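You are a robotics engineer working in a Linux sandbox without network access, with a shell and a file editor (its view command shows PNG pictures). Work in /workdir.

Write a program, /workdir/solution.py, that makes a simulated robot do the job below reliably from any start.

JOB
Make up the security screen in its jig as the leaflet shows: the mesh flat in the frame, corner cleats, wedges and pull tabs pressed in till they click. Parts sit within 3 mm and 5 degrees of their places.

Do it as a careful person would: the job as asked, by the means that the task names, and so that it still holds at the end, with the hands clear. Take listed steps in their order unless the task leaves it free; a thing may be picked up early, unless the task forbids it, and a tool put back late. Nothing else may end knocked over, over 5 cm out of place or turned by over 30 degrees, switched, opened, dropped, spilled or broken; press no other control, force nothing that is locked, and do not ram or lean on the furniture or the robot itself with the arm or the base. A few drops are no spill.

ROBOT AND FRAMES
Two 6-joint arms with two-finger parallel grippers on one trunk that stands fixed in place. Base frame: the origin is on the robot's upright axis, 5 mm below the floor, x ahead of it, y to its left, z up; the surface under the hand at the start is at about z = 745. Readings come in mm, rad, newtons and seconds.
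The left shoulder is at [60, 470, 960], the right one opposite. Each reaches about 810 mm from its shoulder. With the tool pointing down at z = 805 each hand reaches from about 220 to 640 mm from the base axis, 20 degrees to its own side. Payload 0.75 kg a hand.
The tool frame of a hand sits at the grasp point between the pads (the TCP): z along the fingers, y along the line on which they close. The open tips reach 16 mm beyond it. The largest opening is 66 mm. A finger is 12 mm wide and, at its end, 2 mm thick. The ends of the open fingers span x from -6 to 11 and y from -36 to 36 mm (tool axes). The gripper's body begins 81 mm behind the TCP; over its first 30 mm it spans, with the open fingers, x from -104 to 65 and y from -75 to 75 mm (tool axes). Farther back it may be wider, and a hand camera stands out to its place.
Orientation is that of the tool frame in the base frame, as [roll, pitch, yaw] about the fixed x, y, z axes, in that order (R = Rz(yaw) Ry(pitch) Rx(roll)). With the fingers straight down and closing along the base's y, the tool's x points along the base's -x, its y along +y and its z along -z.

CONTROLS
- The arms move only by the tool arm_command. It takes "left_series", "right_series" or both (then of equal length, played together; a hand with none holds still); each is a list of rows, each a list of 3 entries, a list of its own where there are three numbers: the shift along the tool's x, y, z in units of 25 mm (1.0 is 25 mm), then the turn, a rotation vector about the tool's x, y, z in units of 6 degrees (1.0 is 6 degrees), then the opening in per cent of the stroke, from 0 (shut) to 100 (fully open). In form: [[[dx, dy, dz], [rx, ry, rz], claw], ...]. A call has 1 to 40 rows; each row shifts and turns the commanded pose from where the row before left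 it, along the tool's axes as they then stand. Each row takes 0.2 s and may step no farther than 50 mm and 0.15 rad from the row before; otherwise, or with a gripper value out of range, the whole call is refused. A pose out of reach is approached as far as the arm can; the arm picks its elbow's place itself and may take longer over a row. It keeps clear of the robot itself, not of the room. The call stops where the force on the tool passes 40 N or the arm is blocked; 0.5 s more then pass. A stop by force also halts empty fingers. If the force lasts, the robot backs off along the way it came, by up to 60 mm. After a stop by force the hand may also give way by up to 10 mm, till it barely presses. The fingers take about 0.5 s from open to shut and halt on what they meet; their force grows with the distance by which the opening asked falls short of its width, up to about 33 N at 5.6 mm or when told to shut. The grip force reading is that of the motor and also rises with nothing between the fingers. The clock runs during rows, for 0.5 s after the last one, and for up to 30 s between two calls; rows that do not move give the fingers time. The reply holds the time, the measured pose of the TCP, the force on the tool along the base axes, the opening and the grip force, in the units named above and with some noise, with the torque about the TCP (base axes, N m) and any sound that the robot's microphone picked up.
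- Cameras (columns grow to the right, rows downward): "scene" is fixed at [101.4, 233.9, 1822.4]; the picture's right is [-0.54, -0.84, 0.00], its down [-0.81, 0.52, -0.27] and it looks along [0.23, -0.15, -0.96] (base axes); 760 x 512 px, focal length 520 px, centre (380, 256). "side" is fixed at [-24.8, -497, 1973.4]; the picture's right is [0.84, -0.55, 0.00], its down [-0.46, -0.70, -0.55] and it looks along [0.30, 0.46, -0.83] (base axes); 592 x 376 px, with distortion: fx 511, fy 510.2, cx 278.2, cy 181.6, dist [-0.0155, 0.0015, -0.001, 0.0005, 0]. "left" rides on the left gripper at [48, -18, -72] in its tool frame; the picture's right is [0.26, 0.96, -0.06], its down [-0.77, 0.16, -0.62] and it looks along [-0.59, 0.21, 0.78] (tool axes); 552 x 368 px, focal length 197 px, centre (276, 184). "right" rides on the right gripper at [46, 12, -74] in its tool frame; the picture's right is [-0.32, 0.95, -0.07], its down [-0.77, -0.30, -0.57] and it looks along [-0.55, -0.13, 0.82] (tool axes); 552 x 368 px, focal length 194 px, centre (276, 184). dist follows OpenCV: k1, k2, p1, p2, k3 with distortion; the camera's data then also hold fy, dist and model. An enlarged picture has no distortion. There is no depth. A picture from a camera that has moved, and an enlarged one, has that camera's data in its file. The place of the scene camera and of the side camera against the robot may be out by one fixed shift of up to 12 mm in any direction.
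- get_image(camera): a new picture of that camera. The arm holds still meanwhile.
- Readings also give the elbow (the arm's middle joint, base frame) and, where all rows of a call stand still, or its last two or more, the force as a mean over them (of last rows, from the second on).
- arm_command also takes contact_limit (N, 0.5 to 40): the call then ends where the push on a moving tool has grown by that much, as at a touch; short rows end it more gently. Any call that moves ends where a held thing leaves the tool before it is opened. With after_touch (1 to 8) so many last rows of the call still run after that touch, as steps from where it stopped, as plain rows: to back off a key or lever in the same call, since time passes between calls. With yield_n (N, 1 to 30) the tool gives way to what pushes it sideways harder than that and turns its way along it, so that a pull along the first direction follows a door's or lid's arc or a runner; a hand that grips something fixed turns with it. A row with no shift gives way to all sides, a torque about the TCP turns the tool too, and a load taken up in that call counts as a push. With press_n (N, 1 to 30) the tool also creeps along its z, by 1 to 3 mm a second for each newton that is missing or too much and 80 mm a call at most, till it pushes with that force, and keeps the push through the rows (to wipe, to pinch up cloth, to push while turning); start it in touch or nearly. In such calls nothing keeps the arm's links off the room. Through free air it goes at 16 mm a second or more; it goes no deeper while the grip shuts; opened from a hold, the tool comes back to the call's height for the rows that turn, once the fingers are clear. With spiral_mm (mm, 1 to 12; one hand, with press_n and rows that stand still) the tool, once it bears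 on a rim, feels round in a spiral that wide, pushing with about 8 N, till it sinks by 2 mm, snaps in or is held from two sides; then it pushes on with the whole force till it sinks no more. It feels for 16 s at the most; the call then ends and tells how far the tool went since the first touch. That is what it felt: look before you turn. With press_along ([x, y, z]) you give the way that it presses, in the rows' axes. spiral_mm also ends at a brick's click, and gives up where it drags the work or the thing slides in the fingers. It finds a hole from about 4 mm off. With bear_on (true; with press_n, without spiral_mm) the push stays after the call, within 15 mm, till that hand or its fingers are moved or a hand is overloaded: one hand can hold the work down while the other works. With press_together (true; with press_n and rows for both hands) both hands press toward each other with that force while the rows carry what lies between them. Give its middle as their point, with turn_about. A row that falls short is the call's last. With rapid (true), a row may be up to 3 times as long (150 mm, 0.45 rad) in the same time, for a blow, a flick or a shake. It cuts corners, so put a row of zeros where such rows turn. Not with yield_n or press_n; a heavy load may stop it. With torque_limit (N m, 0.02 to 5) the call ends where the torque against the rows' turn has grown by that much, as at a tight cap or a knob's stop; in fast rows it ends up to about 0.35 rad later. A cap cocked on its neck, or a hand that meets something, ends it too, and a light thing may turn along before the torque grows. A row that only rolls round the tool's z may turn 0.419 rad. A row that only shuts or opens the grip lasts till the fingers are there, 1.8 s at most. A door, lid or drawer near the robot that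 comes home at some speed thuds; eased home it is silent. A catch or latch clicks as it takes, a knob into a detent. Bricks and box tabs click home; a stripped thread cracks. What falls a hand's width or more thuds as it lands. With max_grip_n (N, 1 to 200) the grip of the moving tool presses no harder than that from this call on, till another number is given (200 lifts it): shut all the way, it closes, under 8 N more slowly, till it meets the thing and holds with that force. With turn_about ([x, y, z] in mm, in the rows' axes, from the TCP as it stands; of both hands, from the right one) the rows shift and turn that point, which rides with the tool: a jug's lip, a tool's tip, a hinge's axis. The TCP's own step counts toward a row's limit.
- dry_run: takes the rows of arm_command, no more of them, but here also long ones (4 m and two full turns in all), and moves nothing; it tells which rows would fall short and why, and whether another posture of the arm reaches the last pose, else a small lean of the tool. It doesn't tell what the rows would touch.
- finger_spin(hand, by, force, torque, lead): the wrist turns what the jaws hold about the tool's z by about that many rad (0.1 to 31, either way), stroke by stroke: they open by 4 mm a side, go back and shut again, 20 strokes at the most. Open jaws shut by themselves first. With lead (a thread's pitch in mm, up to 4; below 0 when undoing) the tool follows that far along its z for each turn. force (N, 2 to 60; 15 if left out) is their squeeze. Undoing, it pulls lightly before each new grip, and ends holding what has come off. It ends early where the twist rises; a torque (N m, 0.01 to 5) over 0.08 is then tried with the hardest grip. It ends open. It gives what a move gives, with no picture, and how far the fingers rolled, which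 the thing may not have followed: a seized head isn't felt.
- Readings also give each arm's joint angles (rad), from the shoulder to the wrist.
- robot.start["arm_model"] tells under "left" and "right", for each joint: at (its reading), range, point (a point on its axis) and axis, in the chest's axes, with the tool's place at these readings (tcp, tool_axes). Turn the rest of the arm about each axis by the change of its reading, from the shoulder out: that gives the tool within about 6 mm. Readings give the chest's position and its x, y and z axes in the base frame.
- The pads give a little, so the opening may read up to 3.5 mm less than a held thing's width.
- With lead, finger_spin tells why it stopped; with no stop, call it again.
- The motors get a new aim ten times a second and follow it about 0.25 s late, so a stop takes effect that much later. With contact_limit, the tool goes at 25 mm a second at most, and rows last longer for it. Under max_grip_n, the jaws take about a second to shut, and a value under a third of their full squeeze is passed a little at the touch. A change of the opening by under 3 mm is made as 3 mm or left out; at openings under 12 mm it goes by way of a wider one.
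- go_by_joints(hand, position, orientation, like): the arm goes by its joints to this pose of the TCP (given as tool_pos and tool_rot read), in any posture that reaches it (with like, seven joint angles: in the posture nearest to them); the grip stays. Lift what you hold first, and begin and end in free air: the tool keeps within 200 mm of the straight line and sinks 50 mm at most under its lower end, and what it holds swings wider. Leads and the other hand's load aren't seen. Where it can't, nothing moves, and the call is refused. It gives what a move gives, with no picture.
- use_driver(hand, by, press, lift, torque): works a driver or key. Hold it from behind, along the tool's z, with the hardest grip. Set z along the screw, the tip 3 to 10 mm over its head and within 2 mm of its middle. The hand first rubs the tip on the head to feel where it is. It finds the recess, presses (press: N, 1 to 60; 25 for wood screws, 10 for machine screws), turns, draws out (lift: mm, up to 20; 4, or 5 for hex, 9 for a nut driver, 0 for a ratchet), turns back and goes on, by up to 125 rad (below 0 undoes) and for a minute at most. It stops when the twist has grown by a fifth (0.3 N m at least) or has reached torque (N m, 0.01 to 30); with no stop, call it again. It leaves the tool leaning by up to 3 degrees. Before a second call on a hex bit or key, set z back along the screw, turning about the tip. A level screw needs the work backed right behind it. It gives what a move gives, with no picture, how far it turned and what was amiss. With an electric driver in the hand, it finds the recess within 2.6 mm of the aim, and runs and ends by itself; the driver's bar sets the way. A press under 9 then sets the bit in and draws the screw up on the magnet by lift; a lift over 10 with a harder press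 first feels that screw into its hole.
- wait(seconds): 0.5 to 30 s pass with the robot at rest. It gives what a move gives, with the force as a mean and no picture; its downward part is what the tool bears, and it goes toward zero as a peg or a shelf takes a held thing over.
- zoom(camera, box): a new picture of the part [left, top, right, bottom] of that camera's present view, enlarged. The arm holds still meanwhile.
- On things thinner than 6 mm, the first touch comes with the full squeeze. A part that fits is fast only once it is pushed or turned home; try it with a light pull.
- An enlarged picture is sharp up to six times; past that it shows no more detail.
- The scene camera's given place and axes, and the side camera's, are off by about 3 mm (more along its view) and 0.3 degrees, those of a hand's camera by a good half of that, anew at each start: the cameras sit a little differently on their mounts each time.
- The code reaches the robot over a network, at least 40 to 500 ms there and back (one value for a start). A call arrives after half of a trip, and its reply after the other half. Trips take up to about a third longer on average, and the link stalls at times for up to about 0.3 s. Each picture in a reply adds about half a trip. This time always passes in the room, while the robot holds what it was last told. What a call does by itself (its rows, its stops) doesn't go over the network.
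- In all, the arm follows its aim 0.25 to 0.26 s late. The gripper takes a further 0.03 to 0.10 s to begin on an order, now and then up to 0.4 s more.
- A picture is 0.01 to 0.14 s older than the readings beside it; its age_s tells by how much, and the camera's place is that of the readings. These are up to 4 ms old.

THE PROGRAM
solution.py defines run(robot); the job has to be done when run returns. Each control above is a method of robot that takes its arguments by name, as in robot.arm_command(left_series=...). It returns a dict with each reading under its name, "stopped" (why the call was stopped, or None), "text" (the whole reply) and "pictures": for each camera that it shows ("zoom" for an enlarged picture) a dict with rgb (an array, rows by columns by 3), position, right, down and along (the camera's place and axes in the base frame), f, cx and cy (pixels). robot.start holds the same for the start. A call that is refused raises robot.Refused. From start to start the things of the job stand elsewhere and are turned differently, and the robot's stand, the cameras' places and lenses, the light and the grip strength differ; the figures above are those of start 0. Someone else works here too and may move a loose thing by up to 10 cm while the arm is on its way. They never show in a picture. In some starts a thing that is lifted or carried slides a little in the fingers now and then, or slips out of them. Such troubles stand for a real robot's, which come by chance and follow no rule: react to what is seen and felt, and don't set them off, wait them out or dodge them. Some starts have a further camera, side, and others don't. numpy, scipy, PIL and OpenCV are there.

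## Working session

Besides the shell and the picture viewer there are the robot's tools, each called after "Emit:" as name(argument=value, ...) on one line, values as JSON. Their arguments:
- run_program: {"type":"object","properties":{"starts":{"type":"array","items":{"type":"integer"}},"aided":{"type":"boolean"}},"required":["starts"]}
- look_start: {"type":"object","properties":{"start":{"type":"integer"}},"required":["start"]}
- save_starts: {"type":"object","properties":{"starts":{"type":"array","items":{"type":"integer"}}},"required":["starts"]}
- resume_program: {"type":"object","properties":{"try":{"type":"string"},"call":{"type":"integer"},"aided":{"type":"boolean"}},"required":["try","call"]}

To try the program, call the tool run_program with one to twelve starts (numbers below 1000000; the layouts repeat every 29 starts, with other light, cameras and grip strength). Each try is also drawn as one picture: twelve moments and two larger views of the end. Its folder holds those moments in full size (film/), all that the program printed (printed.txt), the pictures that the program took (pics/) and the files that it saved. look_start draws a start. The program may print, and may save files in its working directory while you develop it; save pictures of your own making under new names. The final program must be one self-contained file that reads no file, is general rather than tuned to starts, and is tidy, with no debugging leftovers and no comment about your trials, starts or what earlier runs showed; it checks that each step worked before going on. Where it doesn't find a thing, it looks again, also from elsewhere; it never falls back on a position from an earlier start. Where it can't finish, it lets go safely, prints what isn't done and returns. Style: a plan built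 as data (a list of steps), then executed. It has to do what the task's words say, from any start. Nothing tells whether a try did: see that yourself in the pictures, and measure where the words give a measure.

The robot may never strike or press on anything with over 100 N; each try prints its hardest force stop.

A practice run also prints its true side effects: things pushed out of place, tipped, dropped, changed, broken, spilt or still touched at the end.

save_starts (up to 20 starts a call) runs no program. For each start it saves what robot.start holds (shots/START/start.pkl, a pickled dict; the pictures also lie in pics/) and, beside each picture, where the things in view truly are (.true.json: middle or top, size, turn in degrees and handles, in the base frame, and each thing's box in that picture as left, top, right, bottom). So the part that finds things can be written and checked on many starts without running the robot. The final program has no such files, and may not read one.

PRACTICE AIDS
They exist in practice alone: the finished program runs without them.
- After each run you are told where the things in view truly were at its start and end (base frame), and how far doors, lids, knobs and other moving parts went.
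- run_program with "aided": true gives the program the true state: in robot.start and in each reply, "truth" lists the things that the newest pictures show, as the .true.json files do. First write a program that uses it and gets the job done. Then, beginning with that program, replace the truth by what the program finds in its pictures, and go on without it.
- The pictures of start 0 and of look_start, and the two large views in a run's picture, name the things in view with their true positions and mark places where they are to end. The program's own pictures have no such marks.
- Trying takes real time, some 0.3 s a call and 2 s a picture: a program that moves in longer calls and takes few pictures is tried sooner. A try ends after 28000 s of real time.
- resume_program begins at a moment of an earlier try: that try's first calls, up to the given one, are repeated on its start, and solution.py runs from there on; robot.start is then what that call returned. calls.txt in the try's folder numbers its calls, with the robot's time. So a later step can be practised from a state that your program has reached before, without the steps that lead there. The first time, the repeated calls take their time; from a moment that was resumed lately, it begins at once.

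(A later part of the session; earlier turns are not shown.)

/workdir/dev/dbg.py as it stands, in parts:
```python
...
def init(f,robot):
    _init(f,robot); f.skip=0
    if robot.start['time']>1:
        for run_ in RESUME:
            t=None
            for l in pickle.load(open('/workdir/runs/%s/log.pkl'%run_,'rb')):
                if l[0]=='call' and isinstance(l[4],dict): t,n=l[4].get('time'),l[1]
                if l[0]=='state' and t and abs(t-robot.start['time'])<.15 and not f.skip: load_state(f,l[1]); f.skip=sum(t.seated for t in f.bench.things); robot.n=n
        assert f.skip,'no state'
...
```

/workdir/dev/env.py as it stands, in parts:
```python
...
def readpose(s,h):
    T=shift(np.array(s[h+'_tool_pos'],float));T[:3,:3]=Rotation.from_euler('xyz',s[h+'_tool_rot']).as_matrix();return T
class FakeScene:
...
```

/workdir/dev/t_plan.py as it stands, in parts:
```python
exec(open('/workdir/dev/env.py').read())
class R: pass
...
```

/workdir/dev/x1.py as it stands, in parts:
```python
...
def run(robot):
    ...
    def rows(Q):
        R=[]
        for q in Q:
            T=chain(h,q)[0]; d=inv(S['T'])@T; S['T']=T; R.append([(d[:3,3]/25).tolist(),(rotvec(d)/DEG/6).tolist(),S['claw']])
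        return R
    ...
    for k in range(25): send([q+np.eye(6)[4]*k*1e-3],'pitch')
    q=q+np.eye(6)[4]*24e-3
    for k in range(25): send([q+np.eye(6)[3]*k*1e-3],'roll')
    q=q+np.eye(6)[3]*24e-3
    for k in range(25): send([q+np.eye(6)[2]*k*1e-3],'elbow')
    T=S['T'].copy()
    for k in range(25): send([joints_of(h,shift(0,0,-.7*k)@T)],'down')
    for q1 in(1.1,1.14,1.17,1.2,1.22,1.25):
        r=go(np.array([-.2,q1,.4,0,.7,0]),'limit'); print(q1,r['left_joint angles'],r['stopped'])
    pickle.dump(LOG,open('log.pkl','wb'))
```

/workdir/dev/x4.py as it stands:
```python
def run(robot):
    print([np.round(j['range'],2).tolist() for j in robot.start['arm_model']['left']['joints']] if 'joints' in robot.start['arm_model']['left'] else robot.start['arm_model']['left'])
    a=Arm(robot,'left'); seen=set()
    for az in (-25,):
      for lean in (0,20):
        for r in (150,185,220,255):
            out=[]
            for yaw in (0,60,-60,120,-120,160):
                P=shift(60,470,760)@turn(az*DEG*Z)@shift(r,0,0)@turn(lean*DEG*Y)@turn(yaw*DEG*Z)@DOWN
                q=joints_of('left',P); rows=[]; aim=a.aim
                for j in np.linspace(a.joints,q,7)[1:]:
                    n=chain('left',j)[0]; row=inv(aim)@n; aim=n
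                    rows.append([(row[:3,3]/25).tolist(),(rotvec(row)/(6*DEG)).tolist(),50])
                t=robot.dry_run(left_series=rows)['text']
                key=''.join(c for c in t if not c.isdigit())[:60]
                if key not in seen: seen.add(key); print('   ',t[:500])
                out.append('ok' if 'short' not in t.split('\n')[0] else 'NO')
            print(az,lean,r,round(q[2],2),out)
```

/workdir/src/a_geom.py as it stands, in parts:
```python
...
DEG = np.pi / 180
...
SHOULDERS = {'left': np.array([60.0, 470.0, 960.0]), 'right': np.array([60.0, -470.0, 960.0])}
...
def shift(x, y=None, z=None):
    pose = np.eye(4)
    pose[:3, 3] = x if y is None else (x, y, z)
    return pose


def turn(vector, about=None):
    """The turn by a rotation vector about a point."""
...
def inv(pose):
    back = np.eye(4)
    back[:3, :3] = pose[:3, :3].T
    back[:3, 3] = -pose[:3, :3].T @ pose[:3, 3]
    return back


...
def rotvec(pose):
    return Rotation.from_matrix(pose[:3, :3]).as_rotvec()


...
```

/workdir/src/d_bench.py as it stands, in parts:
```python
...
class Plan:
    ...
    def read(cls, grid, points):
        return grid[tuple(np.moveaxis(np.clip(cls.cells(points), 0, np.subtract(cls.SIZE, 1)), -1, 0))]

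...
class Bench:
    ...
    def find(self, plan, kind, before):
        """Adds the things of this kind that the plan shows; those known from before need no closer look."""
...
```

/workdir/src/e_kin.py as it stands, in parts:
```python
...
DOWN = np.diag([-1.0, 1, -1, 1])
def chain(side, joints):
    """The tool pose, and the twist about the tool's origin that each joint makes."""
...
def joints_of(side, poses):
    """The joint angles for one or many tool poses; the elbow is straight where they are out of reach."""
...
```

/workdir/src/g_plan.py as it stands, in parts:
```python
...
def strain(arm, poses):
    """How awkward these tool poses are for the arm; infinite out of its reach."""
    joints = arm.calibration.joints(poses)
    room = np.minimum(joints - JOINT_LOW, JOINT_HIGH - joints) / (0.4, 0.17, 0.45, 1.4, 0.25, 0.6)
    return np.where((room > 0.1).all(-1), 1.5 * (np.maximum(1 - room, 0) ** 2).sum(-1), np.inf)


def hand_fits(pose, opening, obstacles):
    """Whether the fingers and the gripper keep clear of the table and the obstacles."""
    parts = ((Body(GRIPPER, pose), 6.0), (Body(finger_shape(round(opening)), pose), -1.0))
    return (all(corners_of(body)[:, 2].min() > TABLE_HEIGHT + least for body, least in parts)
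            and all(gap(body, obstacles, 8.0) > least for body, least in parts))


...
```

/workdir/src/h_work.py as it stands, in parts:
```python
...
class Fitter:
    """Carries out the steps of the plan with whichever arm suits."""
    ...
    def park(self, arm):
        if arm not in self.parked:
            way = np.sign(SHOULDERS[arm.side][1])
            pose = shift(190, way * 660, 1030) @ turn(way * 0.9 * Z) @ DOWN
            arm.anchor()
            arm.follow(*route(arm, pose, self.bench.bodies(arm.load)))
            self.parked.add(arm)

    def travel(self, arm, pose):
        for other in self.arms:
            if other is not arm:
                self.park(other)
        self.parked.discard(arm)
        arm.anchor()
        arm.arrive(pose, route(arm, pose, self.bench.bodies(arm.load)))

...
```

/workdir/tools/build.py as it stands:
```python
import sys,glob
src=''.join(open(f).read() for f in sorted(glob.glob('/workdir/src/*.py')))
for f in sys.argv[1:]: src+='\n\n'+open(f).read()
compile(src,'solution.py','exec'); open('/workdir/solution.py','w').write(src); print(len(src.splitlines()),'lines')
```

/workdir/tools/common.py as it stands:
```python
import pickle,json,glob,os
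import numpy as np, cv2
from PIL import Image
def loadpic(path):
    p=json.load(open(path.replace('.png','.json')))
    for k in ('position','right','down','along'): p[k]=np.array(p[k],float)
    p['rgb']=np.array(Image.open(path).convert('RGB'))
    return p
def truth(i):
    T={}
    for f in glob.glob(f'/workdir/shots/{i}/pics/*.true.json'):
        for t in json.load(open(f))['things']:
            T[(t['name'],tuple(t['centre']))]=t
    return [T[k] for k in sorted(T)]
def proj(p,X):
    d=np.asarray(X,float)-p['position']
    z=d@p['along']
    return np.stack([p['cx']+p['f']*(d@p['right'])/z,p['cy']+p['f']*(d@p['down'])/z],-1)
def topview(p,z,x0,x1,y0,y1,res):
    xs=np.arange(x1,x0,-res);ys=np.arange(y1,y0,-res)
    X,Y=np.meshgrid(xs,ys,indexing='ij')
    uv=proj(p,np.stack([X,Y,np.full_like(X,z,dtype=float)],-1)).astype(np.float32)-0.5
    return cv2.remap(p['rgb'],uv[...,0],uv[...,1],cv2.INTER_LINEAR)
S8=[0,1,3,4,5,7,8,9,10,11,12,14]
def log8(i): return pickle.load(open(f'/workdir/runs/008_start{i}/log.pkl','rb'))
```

Emit:
run_program(starts=[0,3,9], aided=true)

```text
start 0: the program ran to its end; ended at 991 s after 490 calls; force stops 0; side effects: none; picture: runs/016_start0/film.png
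truly, at the start (base frame, mm): long frame bar middle [675.0, 393.0, 752.0], turned 54.0 degrees; short frame bar middle [364.0, 419.0, 752.0], turned -74.0 degrees; long frame bar middle [510.0, 473.0, 752.0], turned -66.0 degrees; short frame bar middle [299.0, 354.0, 752.0], turned -75.0 degrees; steel mesh sheet middle [523.0, -199.0, 772.0], turned -80.0 degrees; corner cleat middle [291.0, 573.0, 753.0], turned 123.0 degrees; long mesh wedge middle [398.0, -228.0, 761.0], turned -85.0 degrees; corner cleat middle [224.0, 391.0, 753.0], turned 1.0 degrees; short mesh wedge middle [314.0, -235.0, 761.0], turned 95.0 degrees; pull tab middle [292.0, -8.0, 752.0], turned -11.0 degrees; corner cleat middle [287.0, 169.0, 753.0], turned 87.0 degrees; long mesh wedge middle [356.0, -231.0, 761.0], turned -85.0 degrees; corner cleat middle [252.0, 77.0, 753.0], turned 25.0 degrees; short mesh wedge middle [473.0, -66.0, 752.0], turned 3.0 degrees; pull tab middle [294.0, -72.0, 752.0], turned -77.0 degrees; wedge board middle [335.0, -233.0, 753.0], turned -85.0 degrees
truly, at the end (base frame, mm): long frame bar middle [383.0, 96.0, 764.0], turned -85.0 degrees; short frame bar middle [445.0, 205.0, 764.0], turned -175.0 degrees; long frame bar middle [527.0, 109.0, 764.0], turned 95.0 degrees; short frame bar middle [465.0, 1.0, 764.0], turned 5.0 degrees; steel mesh sheet middle [523.0, -199.0, 772.0], turned -80.0 degrees; corner cleat middle [291.0, 573.0, 753.0], turned 123.0 degrees; long mesh wedge middle [398.0, -228.0, 761.0], turned -85.0 degrees; corner cleat middle [224.0, 391.0, 753.0], turned 1.0 degrees; short mesh wedge middle [314.0, -235.0, 761.0], turned 95.0 degrees; pull tab middle [292.0, -8.0, 752.0], turned -11.0 degrees; corner cleat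 middle [512.0, 205.0, 771.0], turned 95.0 degrees; long mesh wedge middle [356.0, -231.0, 761.0], turned -85.0 degrees; corner cleat middle [252.0, 77.0, 753.0], turned 25.0 degrees; short mesh wedge middle [473.0, -66.0, 752.0], turned 3.0 degrees; pull tab middle [294.0, -72.0, 752.0], turned -77.0 degrees; pull handle box middle [375.0, -853.0, 758.0], turned -87.0 degrees
far left cleat: the cleat does not go in
far right cleat: the right arm does not come to rest where it should
far right cleat: the right arm does not come to rest where it should
far right cleat: the right arm does not come to rest where it should
far right cleat: the right arm does not come to rest where it should
far right cleat: the right arm does not come to rest where it should
far right cleat: the right arm does not come to rest where it should
far right cleat: the right arm does not come to rest where it should
far right cleat: the right arm does not come to rest where it should
far right cleat: the right arm does not come to rest where it should
far right cleat: the right arm does not come to rest where it should
far right cleat: the right arm does not come to rest where it should
far right cleat: the right arm did not get where it was sent
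far right cleat: the right arm did not get where it was sent
far right cleat: the right arm did not get where it was sent
far right cleat: the right arm did not get where it was sent
Giving up: the arms keep meeting something.
Not done: far right cleat, near right cleat, near left cleat, mesh, far long wedge, near long wedge, right short wedge, left short wedge, left pull tab, right pull tab

start 3: the program ran to its end; ended at 1805 s after 1037 calls; force stops 2, the hardest at 45 N; side effects: none; picture: runs/016_start3/film.png
truly, at the start (base frame, mm): long frame bar middle [632.0, 351.0, 756.0], turned -99.0 degrees; short frame bar middle [506.0, 390.0, 756.0], turned 74.0 degrees; long frame bar middle [398.0, 357.0, 756.0], turned 74.0 degrees; short frame bar middle [325.0, 328.0, 756.0], turned -113.0 degrees; steel mesh sheet middle [532.0, -178.0, 775.0], turned -65.0 degrees; corner cleat middle [315.0, 549.0, 757.0], turned -100.0 degrees; long mesh wedge middle [373.0, -280.0, 765.0], turned -102.0 degrees; corner cleat middle [579.0, 29.0, 757.0], turned 59.0 degrees; short mesh wedge middle [294.0, -263.0, 765.0], turned 78.0 degrees; pull tab middle [279.0, 170.0, 756.0], turned -10.0 degrees; corner cleat middle [240.0, 224.0, 757.0], turned 84.0 degrees; long mesh wedge middle [333.0, -272.0, 765.0], turned -102.0 degrees; corner cleat middle [261.0, -64.0, 757.0], turned -32.0 degrees; short mesh wedge middle [267.0, -140.0, 756.0], turned 171.0 degrees; pull tab middle [255.0, 469.0, 756.0], turned 52.0 degrees; mesh rest middle [537.0, -177.0, 762.0], turned -82.0 degrees
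truly, at the end (base frame, mm): long frame bar middle [374.0, 63.0, 768.0], turned -93.0 degrees; short frame bar middle [448.0, 157.0, 768.0], turned 177.0 degrees; long frame bar middle [511.0, 56.0, 768.0], turned 87.0 degrees; short frame bar middle [437.0, -38.0, 768.0], turned -3.0 degrees; steel mesh sheet middle [443.0, 59.0, 773.0], turned -93.0 degrees; corner cleat middle [374.0, -29.0, 775.0], turned -93.0 degrees; long mesh wedge middle [505.0, 56.0, 775.0], turned -93.0 degrees; corner cleat middle [384.0, 155.0, 775.0], turned 177.0 degrees; short mesh wedge middle [293.0, -263.0, 765.0], turned 78.0 degrees; pull tab middle [279.0, 170.0, 756.0], turned -10.0 degrees; corner cleat middle [510.0, 148.0, 775.0], turned 87.0 degrees; long mesh wedge middle [380.0, 63.0, 775.0], turned 87.0 degrees; corner cleat middle [501.0, -36.0, 775.0], turned -3.0 degrees; short mesh wedge middle [438.0, -32.0, 775.0], turned -3.0 degrees; pull tab middle [255.0, 469.0, 756.0], turned 52.0 degrees; pull handle box middle [226.0, -876.0, 764.0], turned -95.0 degrees
near left cleat: the left arm did not get where it was sent
mesh: the mesh is not where it was
mesh: no mesh is to be found
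mesh: no mesh is to be found
mesh: no mesh is to be found
mesh: no mesh is to be found
mesh: no mesh is to be found
mesh: no mesh is to be found
far long wedge: the long wedge does not come to rest above its place
left short wedge: the short wedge is not where it was
left short wedge: the short wedge is not where it was
left short wedge: the short wedge is not where it was
left short wedge: the short wedge is not where it was
left short wedge: the short wedge is not where it was
left short wedge: the short wedge is not where it was
left short wedge: the short wedge is not where it was
left short wedge: the short wedge is not where it was
left short wedge: the short wedge is not where it was
left short wedge: the left arm was stopped in row 15 (left hand): the arm was blocked (arm near the robot's body)
left short wedge: the short wedge is not where it was
left short wedge: the short wedge is not where it was
left short wedge: the short wedge is not where it was
left short wedge: the short wedge is not where it was
left short wedge: the short wedge is not where it was
left short wedge: the short wedge is not where it was
Giving up: it has not worked after many attempts.
Not done: left short wedge, left pull tab, right pull tab

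start 9: the program ran to its end; ended at 498 s after 243 calls; force stops 0; side effects: none; picture: runs/016_start9/film.png
truly, at the start (base frame, mm): long frame bar middle [465.0, 392.0, 743.0], turned 105.0 degrees; short frame bar middle [550.0, 469.0, 743.0], turned 94.0 degrees; long frame bar middle [628.0, 418.0, 743.0], turned -92.0 degrees; short frame bar middle [371.0, 507.0, 743.0], turned 106.0 degrees; steel mesh sheet middle [558.0, -196.0, 761.0], turned -78.0 degrees; corner cleat middle [268.0, 503.0, 744.0], turned -48.0 degrees; long mesh wedge middle [450.0, -239.0, 754.0], turned -85.0 degrees; corner cleat middle [389.0, 299.0, 744.0], turned -87.0 degrees; short mesh wedge middle [360.0, -247.0, 754.0], turned 95.0 degrees; pull tab middle [353.0, 87.0, 743.0], turned -150.0 degrees; corner cleat middle [301.0, 310.0, 744.0], turned -58.0 degrees; long mesh wedge middle [657.0, -118.0, 744.0], turned 85.0 degrees; corner cleat middle [311.0, 15.0, 744.0], turned 93.0 degrees; short mesh wedge middle [315.0, -251.0, 754.0], turned 95.0 degrees; pull tab middle [312.0, 190.0, 743.0], turned -111.0 degrees; wedge board middle [382.0, -245.0, 745.0], turned -85.0 degrees
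truly, at the end (base frame, mm): long frame bar middle [576.0, 110.0, 756.0], turned 95.0 degrees; short frame bar middle [488.0, 213.0, 756.0], turned -175.0 degrees; long frame bar middle [420.0, 96.0, 756.0], turned -85.0 degrees; short frame bar middle [508.0, -8.0, 756.0], turned 6.0 degrees; steel mesh sheet middle [558.0, -196.0, 761.0], turned -78.0 degrees; corner cleat middle [268.0, 503.0, 744.0], turned -48.0 degrees; long mesh wedge middle [450.0, -239.0, 754.0], turned -85.0 degrees; corner cleat middle [303.0, 3.0, 744.0], turned 30.0 degrees; short mesh wedge middle [360.0, -247.0, 754.0], turned 95.0 degrees; pull tab middle [353.0, 87.0, 743.0], turned -150.0 degrees; corner cleat middle [301.0, 310.0, 744.0], turned -58.0 degrees; long mesh wedge middle [657.0, -118.0, 744.0], turned 85.0 degrees; corner cleat middle [560.0, 213.0, 764.0], turned 95.0 degrees; short mesh wedge middle [315.0, -251.0, 754.0], turned 95.0 degrees; pull tab middle [312.0, 190.0, 743.0], turned -111.0 degrees; pull handle box middle [419.0, -854.0, 750.0], turned -87.0 degrees
near long bar: the long bar is not where it was
far right cleat: the right arm did not get where it was sent
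far right cleat: the right arm did not get where it was sent
far right cleat: the right arm did not get where it was sent
far right cleat: the right arm did not get where it was sent
Giving up: the arms keep meeting something.
Not done: far right cleat, near right cleat, near left cleat, mesh, far long wedge, near long wedge, right short wedge, left short wedge, left pull tab, right pull tab
```

```bash
cd /workdir && python3 tools/show.py 016_start9 0 9999 n | grep -v lower | cut -c1-170 | head -48; python3 tools/show.py 016_start9 186 215 nmvc | cut -c1-170
```

```text
0 STEP 0 far long bar
42    pick w 38.5 in hand [-1.1 -0.  -0.4 -1.   0.3  0.2]
51    press 6.0 False
55    seat left cost 0.4 at [ 0.  19.3  4.3] z [-28.   0.] off [-0.2 -0.8  0.7 -0.4  0.   0. ] click False
55 STEP 1 near long bar
57   ! pick the long bar is not where it was
57   ! seat the long bar is not where it was
65    inspect [-363.9  291.3  -12.7    0.4   -0.    -6.7]
71    touch 0.1
77    haul left cost 4.9 at [ 2.3 23.4 16.7] z [10. 17.] to [616.8 494.8 749.7]
87    pick w 38.5 in hand [-0.1 -0.1  0.  -1.3  0.4  0.3]
99    press 6.0 False
103    seat left cost 0.0 at [ 0.  19.3  2. ] z [0. 0.] off [-1.   0.   0.5 -1.  -0.3 -0.1] click False
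103 STEP 2 left short bar
114    pick w 38.5 in hand [-0.8 -0.1 -0.9 -0.   0.2 -0.3]
125    press 6.0 False
129    seat left cost 0.0 at [ 0.  19.3  2. ] z [0. 0.] off [-0.1 -0.1 -0.2  0.4 -0.3  0.1] click False
129 STEP 3 right short bar
138    pick w 38.8 in hand [-2.  -0.1 -0.  -0.9 -0.  -0.2]
151    press 6.0 False
155    seat left cost 2.2 at [-15.   19.3   6.9] z [35. -5.] off [-0.4  0.1 -0.3  0.5 -0.2  0.4] click False
155 STEP 4 far left cleat
166    pick w 14.7 in hand [ 0.9  0.2  0.2 -0.8 -0.9  0.2]
175    press 6.0 False
180 arm_command None ['heard: snap']
181    press 30.0 True
183    seat left cost 0.0 at [26.8  8.3 10.2] z [0. 0.] off [-1.2 -0.3 -0.9 -1.7  0.2  0.1] click True
183 STEP 5 far right cleat
191    pick w 14.7 in hand [-0.1 -0.1  0.8  0.2 -0.8 -0.2]
199    relay left cost 4.5 at [ 8.3 26.8 10.2] z [0. 0.] to [308.8  11.2 750.4]
211 arm_command None ["right hand out of reach, approached as far as the arm can: row 13 (row 13: the arm would meet the robot's body; short by 18.0 mm and 0.087 rad)"]
211   ! pick the right arm did not get where it was sent
211   ! seat the right arm did not get where it was sent
220 arm_command None ["right hand out of reach, approached as far as the arm can: row 3 (row 3: the arm would meet the robot's body; short by 20.0 mm and 0.07 rad)"]
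220   ! pick the right arm did not get where it was sent
220   ! seat the right arm did not get where it was sent
229 arm_command None ["right hand out of reach, approached as far as the arm can: row 3 (row 3: the arm would meet the robot's body; short by 19.0 mm and 0.07 rad)"]
229   ! pick the right arm did not get where it was sent
229   ! seat the right arm did not get where it was sent
238 arm_command None ["right hand out of reach, approached as far as the arm can: row 2 (row 2: the arm would meet the robot's body; short by 21.0 mm and 0.07 rad)"]
238   ! pick the right arm did not get where it was sent
238   ! seat the right arm did not get where it was sent
186 arrive.arrive.follow l 4 339.7 [373.1, 308.6, 777.0] F [2.1, -0.7, 1.7] w 26.6
186 arrive [ 0.7 -0.3  1.6 -0.2 -0.1 -0. ] lag [ 3  3 -5  6 -1  1]
187    look.learn 0.71/54 [-0.1  0.3 -0.   0.   0.  -0. ]
187    refind.learn 0.86/117 [ 0.  -0.2 -0.2  0.2 -0.1 -0. ]
188 glide.glide.follow l 3 341.6 [373.0, 308.6, 761.3] F [0.9, -1.2, 2.1] w 26.6
188 glide [ -0.   -0.  -14.2] err [ 0.1  0.2 -0.2 -0.1 -0.2 -0.1]
189 new.pick.grip l 2 342.9 [372.9, 309.6, 761.2] F [-1.4, 0.2, 5.6] w 14.7
190 glide.glide.follow l 4 344.5 [373.5, 308.9, 798.1] F [0.6, -0.5, -2.9] w 14.7
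190 glide [ 0.  0. 35.] err [ 0.5 -0.9  1.9 -0.2 -0.4  0. ]
191    look.learn 0.56/60 [-0.  -0.   0.   0.1  0.   0. ]
191    pick.watch_load 0.74/91 [-0.2  0.7  0.5  0.1 -0.8 -0.3]
191    pick.watch_load 0.74/91 [-0.2  0.7  0.5  0.2 -1.  -0.4]
191    pick w 14.7 in hand [-0.1 -0.1  0.8  0.2 -0.8 -0.2]
192 arrive.arrive.follow l 40 354.0 [305.9, -13.3, 800.9] F [-2.6, 5.4, 2.3] w 14.7
193 arrive.arrive.follow l 4 355.6 [315.4, -2.6, 780.4] F [-1.3, 2.0, 1.3] w 14.7
193 arrive [-2.   0.8 -4.5  0.4  0.  -0. ] lag [  7  -5 -10   2   5   6]
194    look.learn 0.76/93 [-0.3 -1.4  0.3  0.  -0.  -0. ]
194    bring.watch_load 0.77/96 [ 0.1 -0.1  0.2 -0.7 -0.2  0.1]
194    bring.watch_load 0.78/96 [ 0.1 -0.   0.5 -1.5 -0.2  0.3]
195 arrive.arrive.follow l 5 358.1 [316.2, -4.5, 765.2] F [-0.6, 0.4, 1.0] w 14.7
195 arrive [-0.8  0.  -2.1  0.4  0.1 -0. ] lag [  8 -10  -1   1  -4   7]
196    look.learn 0.70/72 [ 0.1 -0.7 -0.2  0.  -0.  -0. ]
196    bring.watch_load 0.87/109 [-0.   0.  -0.   0.1 -0.1 -0. ]
196    bring.watch_load 0.88/108 [-0.   0.  -0.   0.1 -0.2 -0. ]
197 glide.glide.follow l 1 359.6 [315.8, -3.6, 760.7] F [0.2, -1.2, 2.9] w 14.7
197 glide [-0.  -0.  -3.9] err [-0.1  0.6  0.2 -0.  -0.3  0. ]
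197    lower [ 1.6  0.4 -0.5 -0.2 -0.3 -0.1]
198 set_down.release.grip l 2 360.8 [315.8, -3.5, 759.2] F [-0.7, 0.8, 2.4] w 22.8
199 glide.glide.follow l 4 362.4 [315.9, -1.5, 787.3] F [3.4, -6.3, -2.9] w 22.8
199 glide [ 0.  0. 30.] err [ 0.   2.  -2.2  0.4 -0.  -0.1]
199    relay left cost 4.5 at [ 8.3 26.8 10.2] z [0. 0.] to [308.8  11.2 750.4]
200 travel.park.follow l 33 369.9 [191.6, 645.8, 1031.1] F [3.3, 3.1, 0.7] w 22.8
201 arrive.arrive.follow r 28 376.3 [350.0, -88.9, 864.3] F [1.0, 0.0, 2.6] w 66.1
201 arrive [-0.1 -1.3 -0.6 -0.2  0.1  0.1] lag [ 6 -5 -4  3 -6  7]
202    learn_fingers.learn 0.69/150 [ 0.7 -0.4  1.3  0.2  0.2 -0. ]
203 arrive.arrive.follow r 15 380.6 [345.8, -8.9, 838.0] F [1.3, 0.9, 3.1] w 66.1
203 arrive [-0.7  0.7 -1.9 -0.1 -0.1 -0. ] lag [ 3 -8 -4  5  1 -8]
204    look.learn 0.78/335 [ -4.4 -13.1  -5.6   0.4   2.2  -3.9]
204    learn_fingers.learn 0.74/135 [ 0.1 -0.1  0.1  0.1  0.2 -0.1]
205 arrive.arrive.follow r 26 387.4 [406.8, -98.6, 828.2] F [1.5, 0.5, 3.7] w 66.1
205 arrive [-0.7  0.2  0.1 -0.   0.1 -0.2] lag [ 3 -8 -2 -3 -5  3]
206    look.learn 0.73/215 [ 0.6 -1.6  0.6 -0.4 -0.2 -0.2]
206    learn_fingers.learn 0.83/143 [0.1 0.  0.  0.1 0.2 0. ]
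207 arrive.arrive.follow r 17 392.3 [394.0, -40.6, 822.9] F [-1.0, 0.5, 1.8] w 66.1
207 arrive [-0.2 -1.3 -0.6  0.1  0.  -0.3] lag [ 4 -5 -9  5  0 -9]
208    look.learn 0.76/322 [ 0.9 -0.3 -0.9 -0.   0.  -0.2]
208    learn_fingers.learn 0.69/129 [ 0.2 -0.1 -0.1  0.1  0.1 -0. ]
209 arrive.arrive.follow r 27 399.1 [380.6, -52.3, 824.1] F [0.5, 1.6, 1.8] w 66.1
209 arrive [-0.3  0.4 -0.8  0.1 -0.2  0.1] lag [  2  -5 -12   6   7  -8]
210    look.learn 0.69/272 [ 0.2  0.3 -0.5  0.1 -0.3 -0.2]
210    learn_fingers.learn 0.77/139 [ 0.  -0.   0.1  0.2  0.1  0. ]
211 arm_command None ["right hand out of reach, approached as far as the arm can: row 13 (row 13: the arm would meet the robot's body; short by 18.0 mm and 0.087 rad)"]
211 arrive.arrive.follow r 19 403.0 [336.6, -47.1, 809.5] F [5.4, 6.8, -2.3] w 26.9
211   ! pick the right arm did not get where it was sent
211   ! seat the right arm did not get where it was sent
212 carry_out.free_hands.grip r 2 404.2 [335.8, -46.3, 809.0] F [6.5, 6.9, -3.7] w 38.8
213 glide.glide.follow r 4 405.8 [326.3, -41.7, 842.4] F [1.0, 2.9, -3.9] w 38.8
213 glide [ 0.  0. 30.] err [-9.4  4.5  3.5  0.4 -0.1  1.5]
215 survey.park.follow r 40 415.6 [203.3, -671.8, 1022.1] F [2.7, -2.9, 1.2] w 38.8
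```

```bash
cd /workdir && cat > /tmp/s.py <<'E'
exec(open('/workdir/dev/env.py').read())
for r in sys.argv[1:]:
  last=None
  for l in pickle.load(open('/workdir/runs/%s/log.pkl'%r,'rb')):
    if l[0]=='call' and isinstance(l[4],dict) and ('out of reach' in l[4]['text'] or 'blocked' in l[4]['text']):
        h='left' if 'left_series' in l[3] else 'right'; p=np.array(l[4][h+'_tool_pos'])
        if last is not None and np.linalg.norm(p-last)<25: continue
        last=p; t=[t for t in l[4]['text'].split('\n') if 'reach' in t or 'blocked' in t][0]
        print(r,l[1],l[5][-5:-2],h,len(l[3][h+'_series']),p,np.array(l[4][h+'_joint angles']),l[4][h+'_elbow'],t[t.find('row'):][:150])
E
python3 /tmp/s.py 016_start9 016_start0 016_start3 | cut -c1-330 | head -30
```

```text
016_start9 211 ['travel', 'arrive', 'arrive'] right 19 [336.6 -47.1 809.5] [ 1.19  0.57  0.    1.81 -1.09  0.61 -1.3 ] [137.9, -273.1, 1179.9] row 13 (row 13: the arm would meet the robot's body; short by 18.0 mm and 0.087 rad)
016_start0 260 ['travel', 'arrive', 'arrive'] right 15 [240.3  57.5 812.8] [ 1.4   0.7   0.    1.49 -0.75  0.72 -1.58] [99.8, -234.9, 1152.1] row 14 (row 14: the arm would meet the robot's body; short by 5.0 mm and 0.0 rad)
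016_start0 469 ['travel', 'arrive', 'arrive'] right 40 [330.5 -35.9 784.7] [ 1.18  0.67  0.    1.62 -0.71  0.73 -1.46] [148.0, -254.0, 1157.1] row 40 (row 40: the arm would meet the robot's body; short by 30.0 mm and 0.105 rad)
016_start3 179 ['sink', 'glide', 'glide'] right 3 [248.4 -74.9 777.9] [ 1.27  0.64  0.    1.66 -0.4   0.97 -1.09] [125.9, -254.0, 1165.9] row 3 (row 3: the arm would meet the robot's body; short by 4.0 mm and 0.0 rad)
016_start3 335 ['travel', 'arrive', 'arrive'] left 34 [366.2 158.2 822.3] [ 0.83  0.57  0.    1.56  3.06 -1.16 -2.33] [204.1, 313.1, 1180.1] row 17 (row 17: joint 4 at its end (1 is at the shoulder); short by 1.0 mm and 0.122 rad)
016_start3 991 ['travel', 'arrive', 'arrive'] left 15 [218.4 545.9 818.6] [-0.93  0.21  0.    2.48  0.48  1.08  0.22] [132.0, 565.9, 1242.1] row 15 (left hand): the arm was blocked (arm near the robot's body); the commanded pose is now the measured one
```

View /workdir/runs/016_start3/film.png

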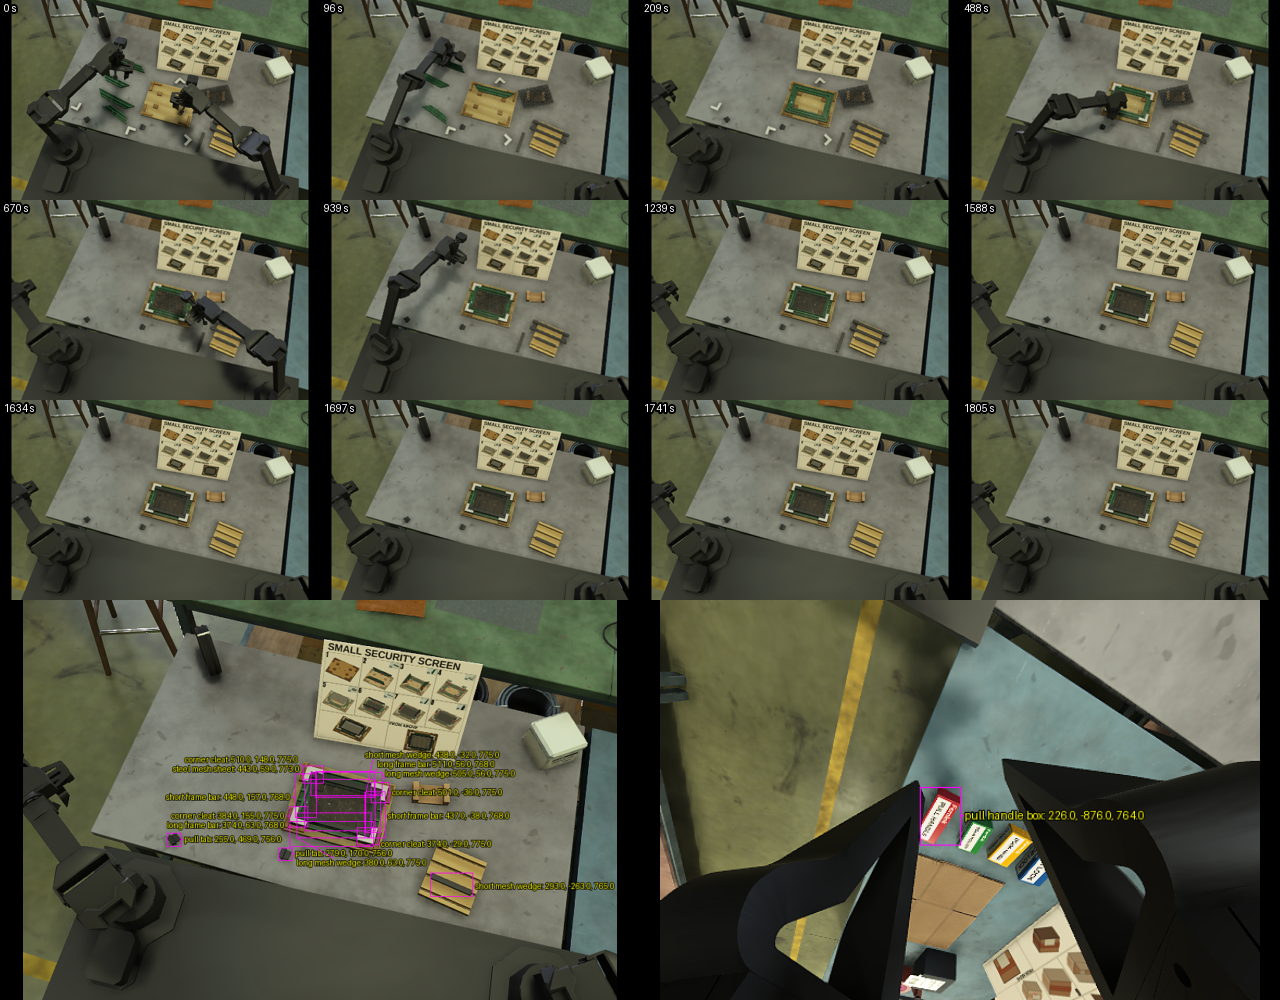

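```bash
cd /workdir && cat > dev/x4.py <<'E'
import pickle
def run(robot):
    rng=np.random.default_rng(int(abs(robot.start['left_tool_pos'][0]*10))); out=[]; f=Fitter(robot)
    for a in f.arms: f.park(a)
    for a in f.arms:
        way=np.sign(SHOULDERS[a.side][1])
        f.travel(a,shift(400,way*250,900)@turn(-way*.5*Z)@DOWN); n=0
        while n<330:
            x,y=rng.uniform(190,370),way*rng.uniform(-130,640)
            az=np.arctan2(y-way*470,x-60)
            P=shift(x,y,rng.uniform(750,800))@turn(az*Z)@turn(DEG*np.array([rng.uniform(-25,25),rng.uniform(-40,20),0]))@turn(rng.uniform(-2.6,2.6)*Z)@DOWN
            if strain(a,P)==np.inf or not hand_fits(P,30,[]): continue
            q=joints_of(a.side,P); rows=[]; aim=a.aim; n+=1
            for j in [*np.linspace(a.joints,joints_of(a.side,shift(30,0,70)@P),4)[1:],q]:
                m=chain(a.side,j)[0]; row=inv(aim)@m; aim=m
                rows.append([(row[:3,3]/25).tolist(),(rotvec(row)/(6*DEG)).tolist(),50])
            out.append((a.side,P,robot.dry_run(**{a.side+'_series':rows})['text']))
    pickle.dump(out,open('dry.pkl','wb'))
E
python3 tools/build.py dev/x4.py; python3 tools/show.py 016_start3 150 420 n | grep -v 'lower\|so far' | cut -c1-190
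```

```text
1880 lines
155    press 6.0 False
160 arm_command None ['heard: snap']
161    press 30.0 True
163    seat left cost 0.0 at [ 7.4 24.   9.3] z [0. 0.] off [-0.9 -0.   0.3 -0.2 -0.8 -0.4] click True
163 STEP 5 far right cleat
179 arm_command None ["right hand out of reach, approached as far as the arm can: row 3 (row 3: the arm would meet the robot's body; short by 4.0 mm and 0.0 rad)"]
184    pick w 12.8 in hand [ 0.2  1.3 -5.5  1.4 -0.9 -0.9]
193    press 6.0 False
200    press 30.0 False
203    seat right cost 0.2 at [ 7.4 24.  11. ] z [ -0. -20.] off [-0.6  0.1 -0.4  0.  -0.6 -0. ] click False
211    touch 2.2
216    press 30.0 True
217 STEP 6 near right cleat
228    pick w 12.8 in hand [ 0.1  0.   0.5  0.7  0.4 -0.6]
240    press 6.0 False
247    press 30.0 False
250    seat left cost 0.3 at [ 7.4 24.  11. ] z [ -0. -20.] off [-0.3 -0.4 -0.8 -0.1  0.6 -0.2] click False
259    touch 2.6
262    press 30.0 True
263 STEP 7 near left cleat
274    pick w 13.0 in hand [-3.2 -0.3  3.9 -0.8  1.  -0.3]
286    press 6.0 False
301    press 6.0 False
313    press 6.0 False
324    press 6.0 False
330    press 30.0 False
333    seat left cost 1.2 at [24.   7.4 11.6] z [-28.   0.] off [ 1.3  0.3  2.5 -3.   1.1  0.3] click False
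335   ! touch the left arm did not get where it was sent
345    touch -1.5
349    press 30.0 True
350 STEP 8 mesh
355    inspect [-231.3 -102.1    2.5   -0.3   -0.2   28. ]
378    spread right cost 0.9 at [-73.1  18.7   1. ] z [ 72. -18.] off [ 0.  -0.   1.3  0.   0.   0. ] click False
381   ! inspect the mesh is not where it was
```

Emit:
run_program(starts=[0,9], aided=true)

```text
start 0: the program ran to its end; ended at 125 s after 667 calls; force stops 0; side effects: none; picture: runs/017_start0/film.png
truly, at the start (base frame, mm): long frame bar middle [675.0, 393.0, 752.0], turned 54.0 degrees; short frame bar middle [364.0, 419.0, 752.0], turned -74.0 degrees; long frame bar middle [510.0, 473.0, 752.0], turned -66.0 degrees; short frame bar middle [299.0, 354.0, 752.0], turned -75.0 degrees; steel mesh sheet middle [523.0, -199.0, 772.0], turned -80.0 degrees; corner cleat middle [291.0, 573.0, 753.0], turned 123.0 degrees; long mesh wedge middle [398.0, -228.0, 761.0], turned -85.0 degrees; corner cleat middle [224.0, 391.0, 753.0], turned 1.0 degrees; short mesh wedge middle [314.0, -235.0, 761.0], turned 95.0 degrees; pull tab middle [292.0, -8.0, 752.0], turned -11.0 degrees; corner cleat middle [287.0, 169.0, 753.0], turned 87.0 degrees; long mesh wedge middle [356.0, -231.0, 761.0], turned -85.0 degrees; corner cleat middle [252.0, 77.0, 753.0], turned 25.0 degrees; short mesh wedge middle [473.0, -66.0, 752.0], turned 3.0 degrees; pull tab middle [294.0, -72.0, 752.0], turned -77.0 degrees; wedge board middle [335.0, -233.0, 753.0], turned -85.0 degrees
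truly, at the end (base frame, mm): long frame bar middle [675.0, 393.0, 752.0], turned 54.0 degrees; short frame bar middle [364.0, 419.0, 752.0], turned -74.0 degrees; long frame bar middle [510.0, 473.0, 752.0], turned -66.0 degrees; short frame bar middle [299.0, 354.0, 752.0], turned -75.0 degrees; steel mesh sheet middle [523.0, -199.0, 772.0], turned -80.0 degrees; corner cleat middle [291.0, 573.0, 753.0], turned 123.0 degrees; long mesh wedge middle [398.0, -228.0, 761.0], turned -85.0 degrees; corner cleat middle [224.0, 391.0, 753.0], turned 1.0 degrees; short mesh wedge middle [314.0, -235.0, 761.0], turned 95.0 degrees; pull tab middle [292.0, -8.0, 752.0], turned -11.0 degrees; corner cleat middle [287.0, 169.0, 753.0], turned 87.0 degrees; long mesh wedge middle [356.0, -231.0, 761.0], turned -85.0 degrees; corner cleat middle [252.0, 77.0, 753.0], turned 25.0 degrees; short mesh wedge middle [473.0, -66.0, 752.0], turned 3.0 degrees; pull tab middle [294.0, -72.0, 752.0], turned -77.0 degrees; wedge board middle [335.0, -233.0, 753.0], turned -85.0 degrees

start 9: the program ran to its end; ended at 197 s after 667 calls; force stops 0; side effects: none; picture: runs/017_start9/film.png
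truly, at the start (base frame, mm): long frame bar middle [465.0, 392.0, 743.0], turned 105.0 degrees; short frame bar middle [550.0, 469.0, 743.0], turned 94.0 degrees; long frame bar middle [628.0, 418.0, 743.0], turned -92.0 degrees; short frame bar middle [371.0, 507.0, 743.0], turned 106.0 degrees; steel mesh sheet middle [558.0, -196.0, 761.0], turned -78.0 degrees; corner cleat middle [268.0, 503.0, 744.0], turned -48.0 degrees; long mesh wedge middle [450.0, -239.0, 754.0], turned -85.0 degrees; corner cleat middle [389.0, 299.0, 744.0], turned -87.0 degrees; short mesh wedge middle [360.0, -247.0, 754.0], turned 95.0 degrees; pull tab middle [353.0, 87.0, 743.0], turned -150.0 degrees; corner cleat middle [301.0, 310.0, 744.0], turned -58.0 degrees; long mesh wedge middle [657.0, -118.0, 744.0], turned 85.0 degrees; corner cleat middle [311.0, 15.0, 744.0], turned 93.0 degrees; short mesh wedge middle [315.0, -251.0, 754.0], turned 95.0 degrees; pull tab middle [312.0, 190.0, 743.0], turned -111.0 degrees; wedge board middle [382.0, -245.0, 745.0], turned -85.0 degrees
truly, at the end (base frame, mm): long frame bar middle [465.0, 392.0, 743.0], turned 105.0 degrees; short frame bar middle [550.0, 469.0, 743.0], turned 94.0 degrees; long frame bar middle [628.0, 418.0, 743.0], turned -92.0 degrees; short frame bar middle [371.0, 507.0, 743.0], turned 106.0 degrees; steel mesh sheet middle [558.0, -196.0, 761.0], turned -78.0 degrees; corner cleat middle [268.0, 503.0, 744.0], turned -48.0 degrees; long mesh wedge middle [450.0, -239.0, 754.0], turned -85.0 degrees; corner cleat middle [389.0, 299.0, 744.0], turned -87.0 degrees; short mesh wedge middle [360.0, -247.0, 754.0], turned 95.0 degrees; pull tab middle [353.0, 87.0, 743.0], turned -150.0 degrees;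 corner cleat middle [301.0, 310.0, 744.0], turned -58.0 degrees; long mesh wedge middle [657.0, -118.0, 744.0], turned 85.0 degrees; corner cleat middle [311.0, 15.0, 744.0], turned 93.0 degrees; short mesh wedge middle [315.0, -251.0, 754.0], turned 95.0 degrees; pull tab middle [312.0, 190.0, 743.0], turned -111.0 degrees; wedge board middle [382.0, -245.0, 745.0], turned -85.0 degrees
```

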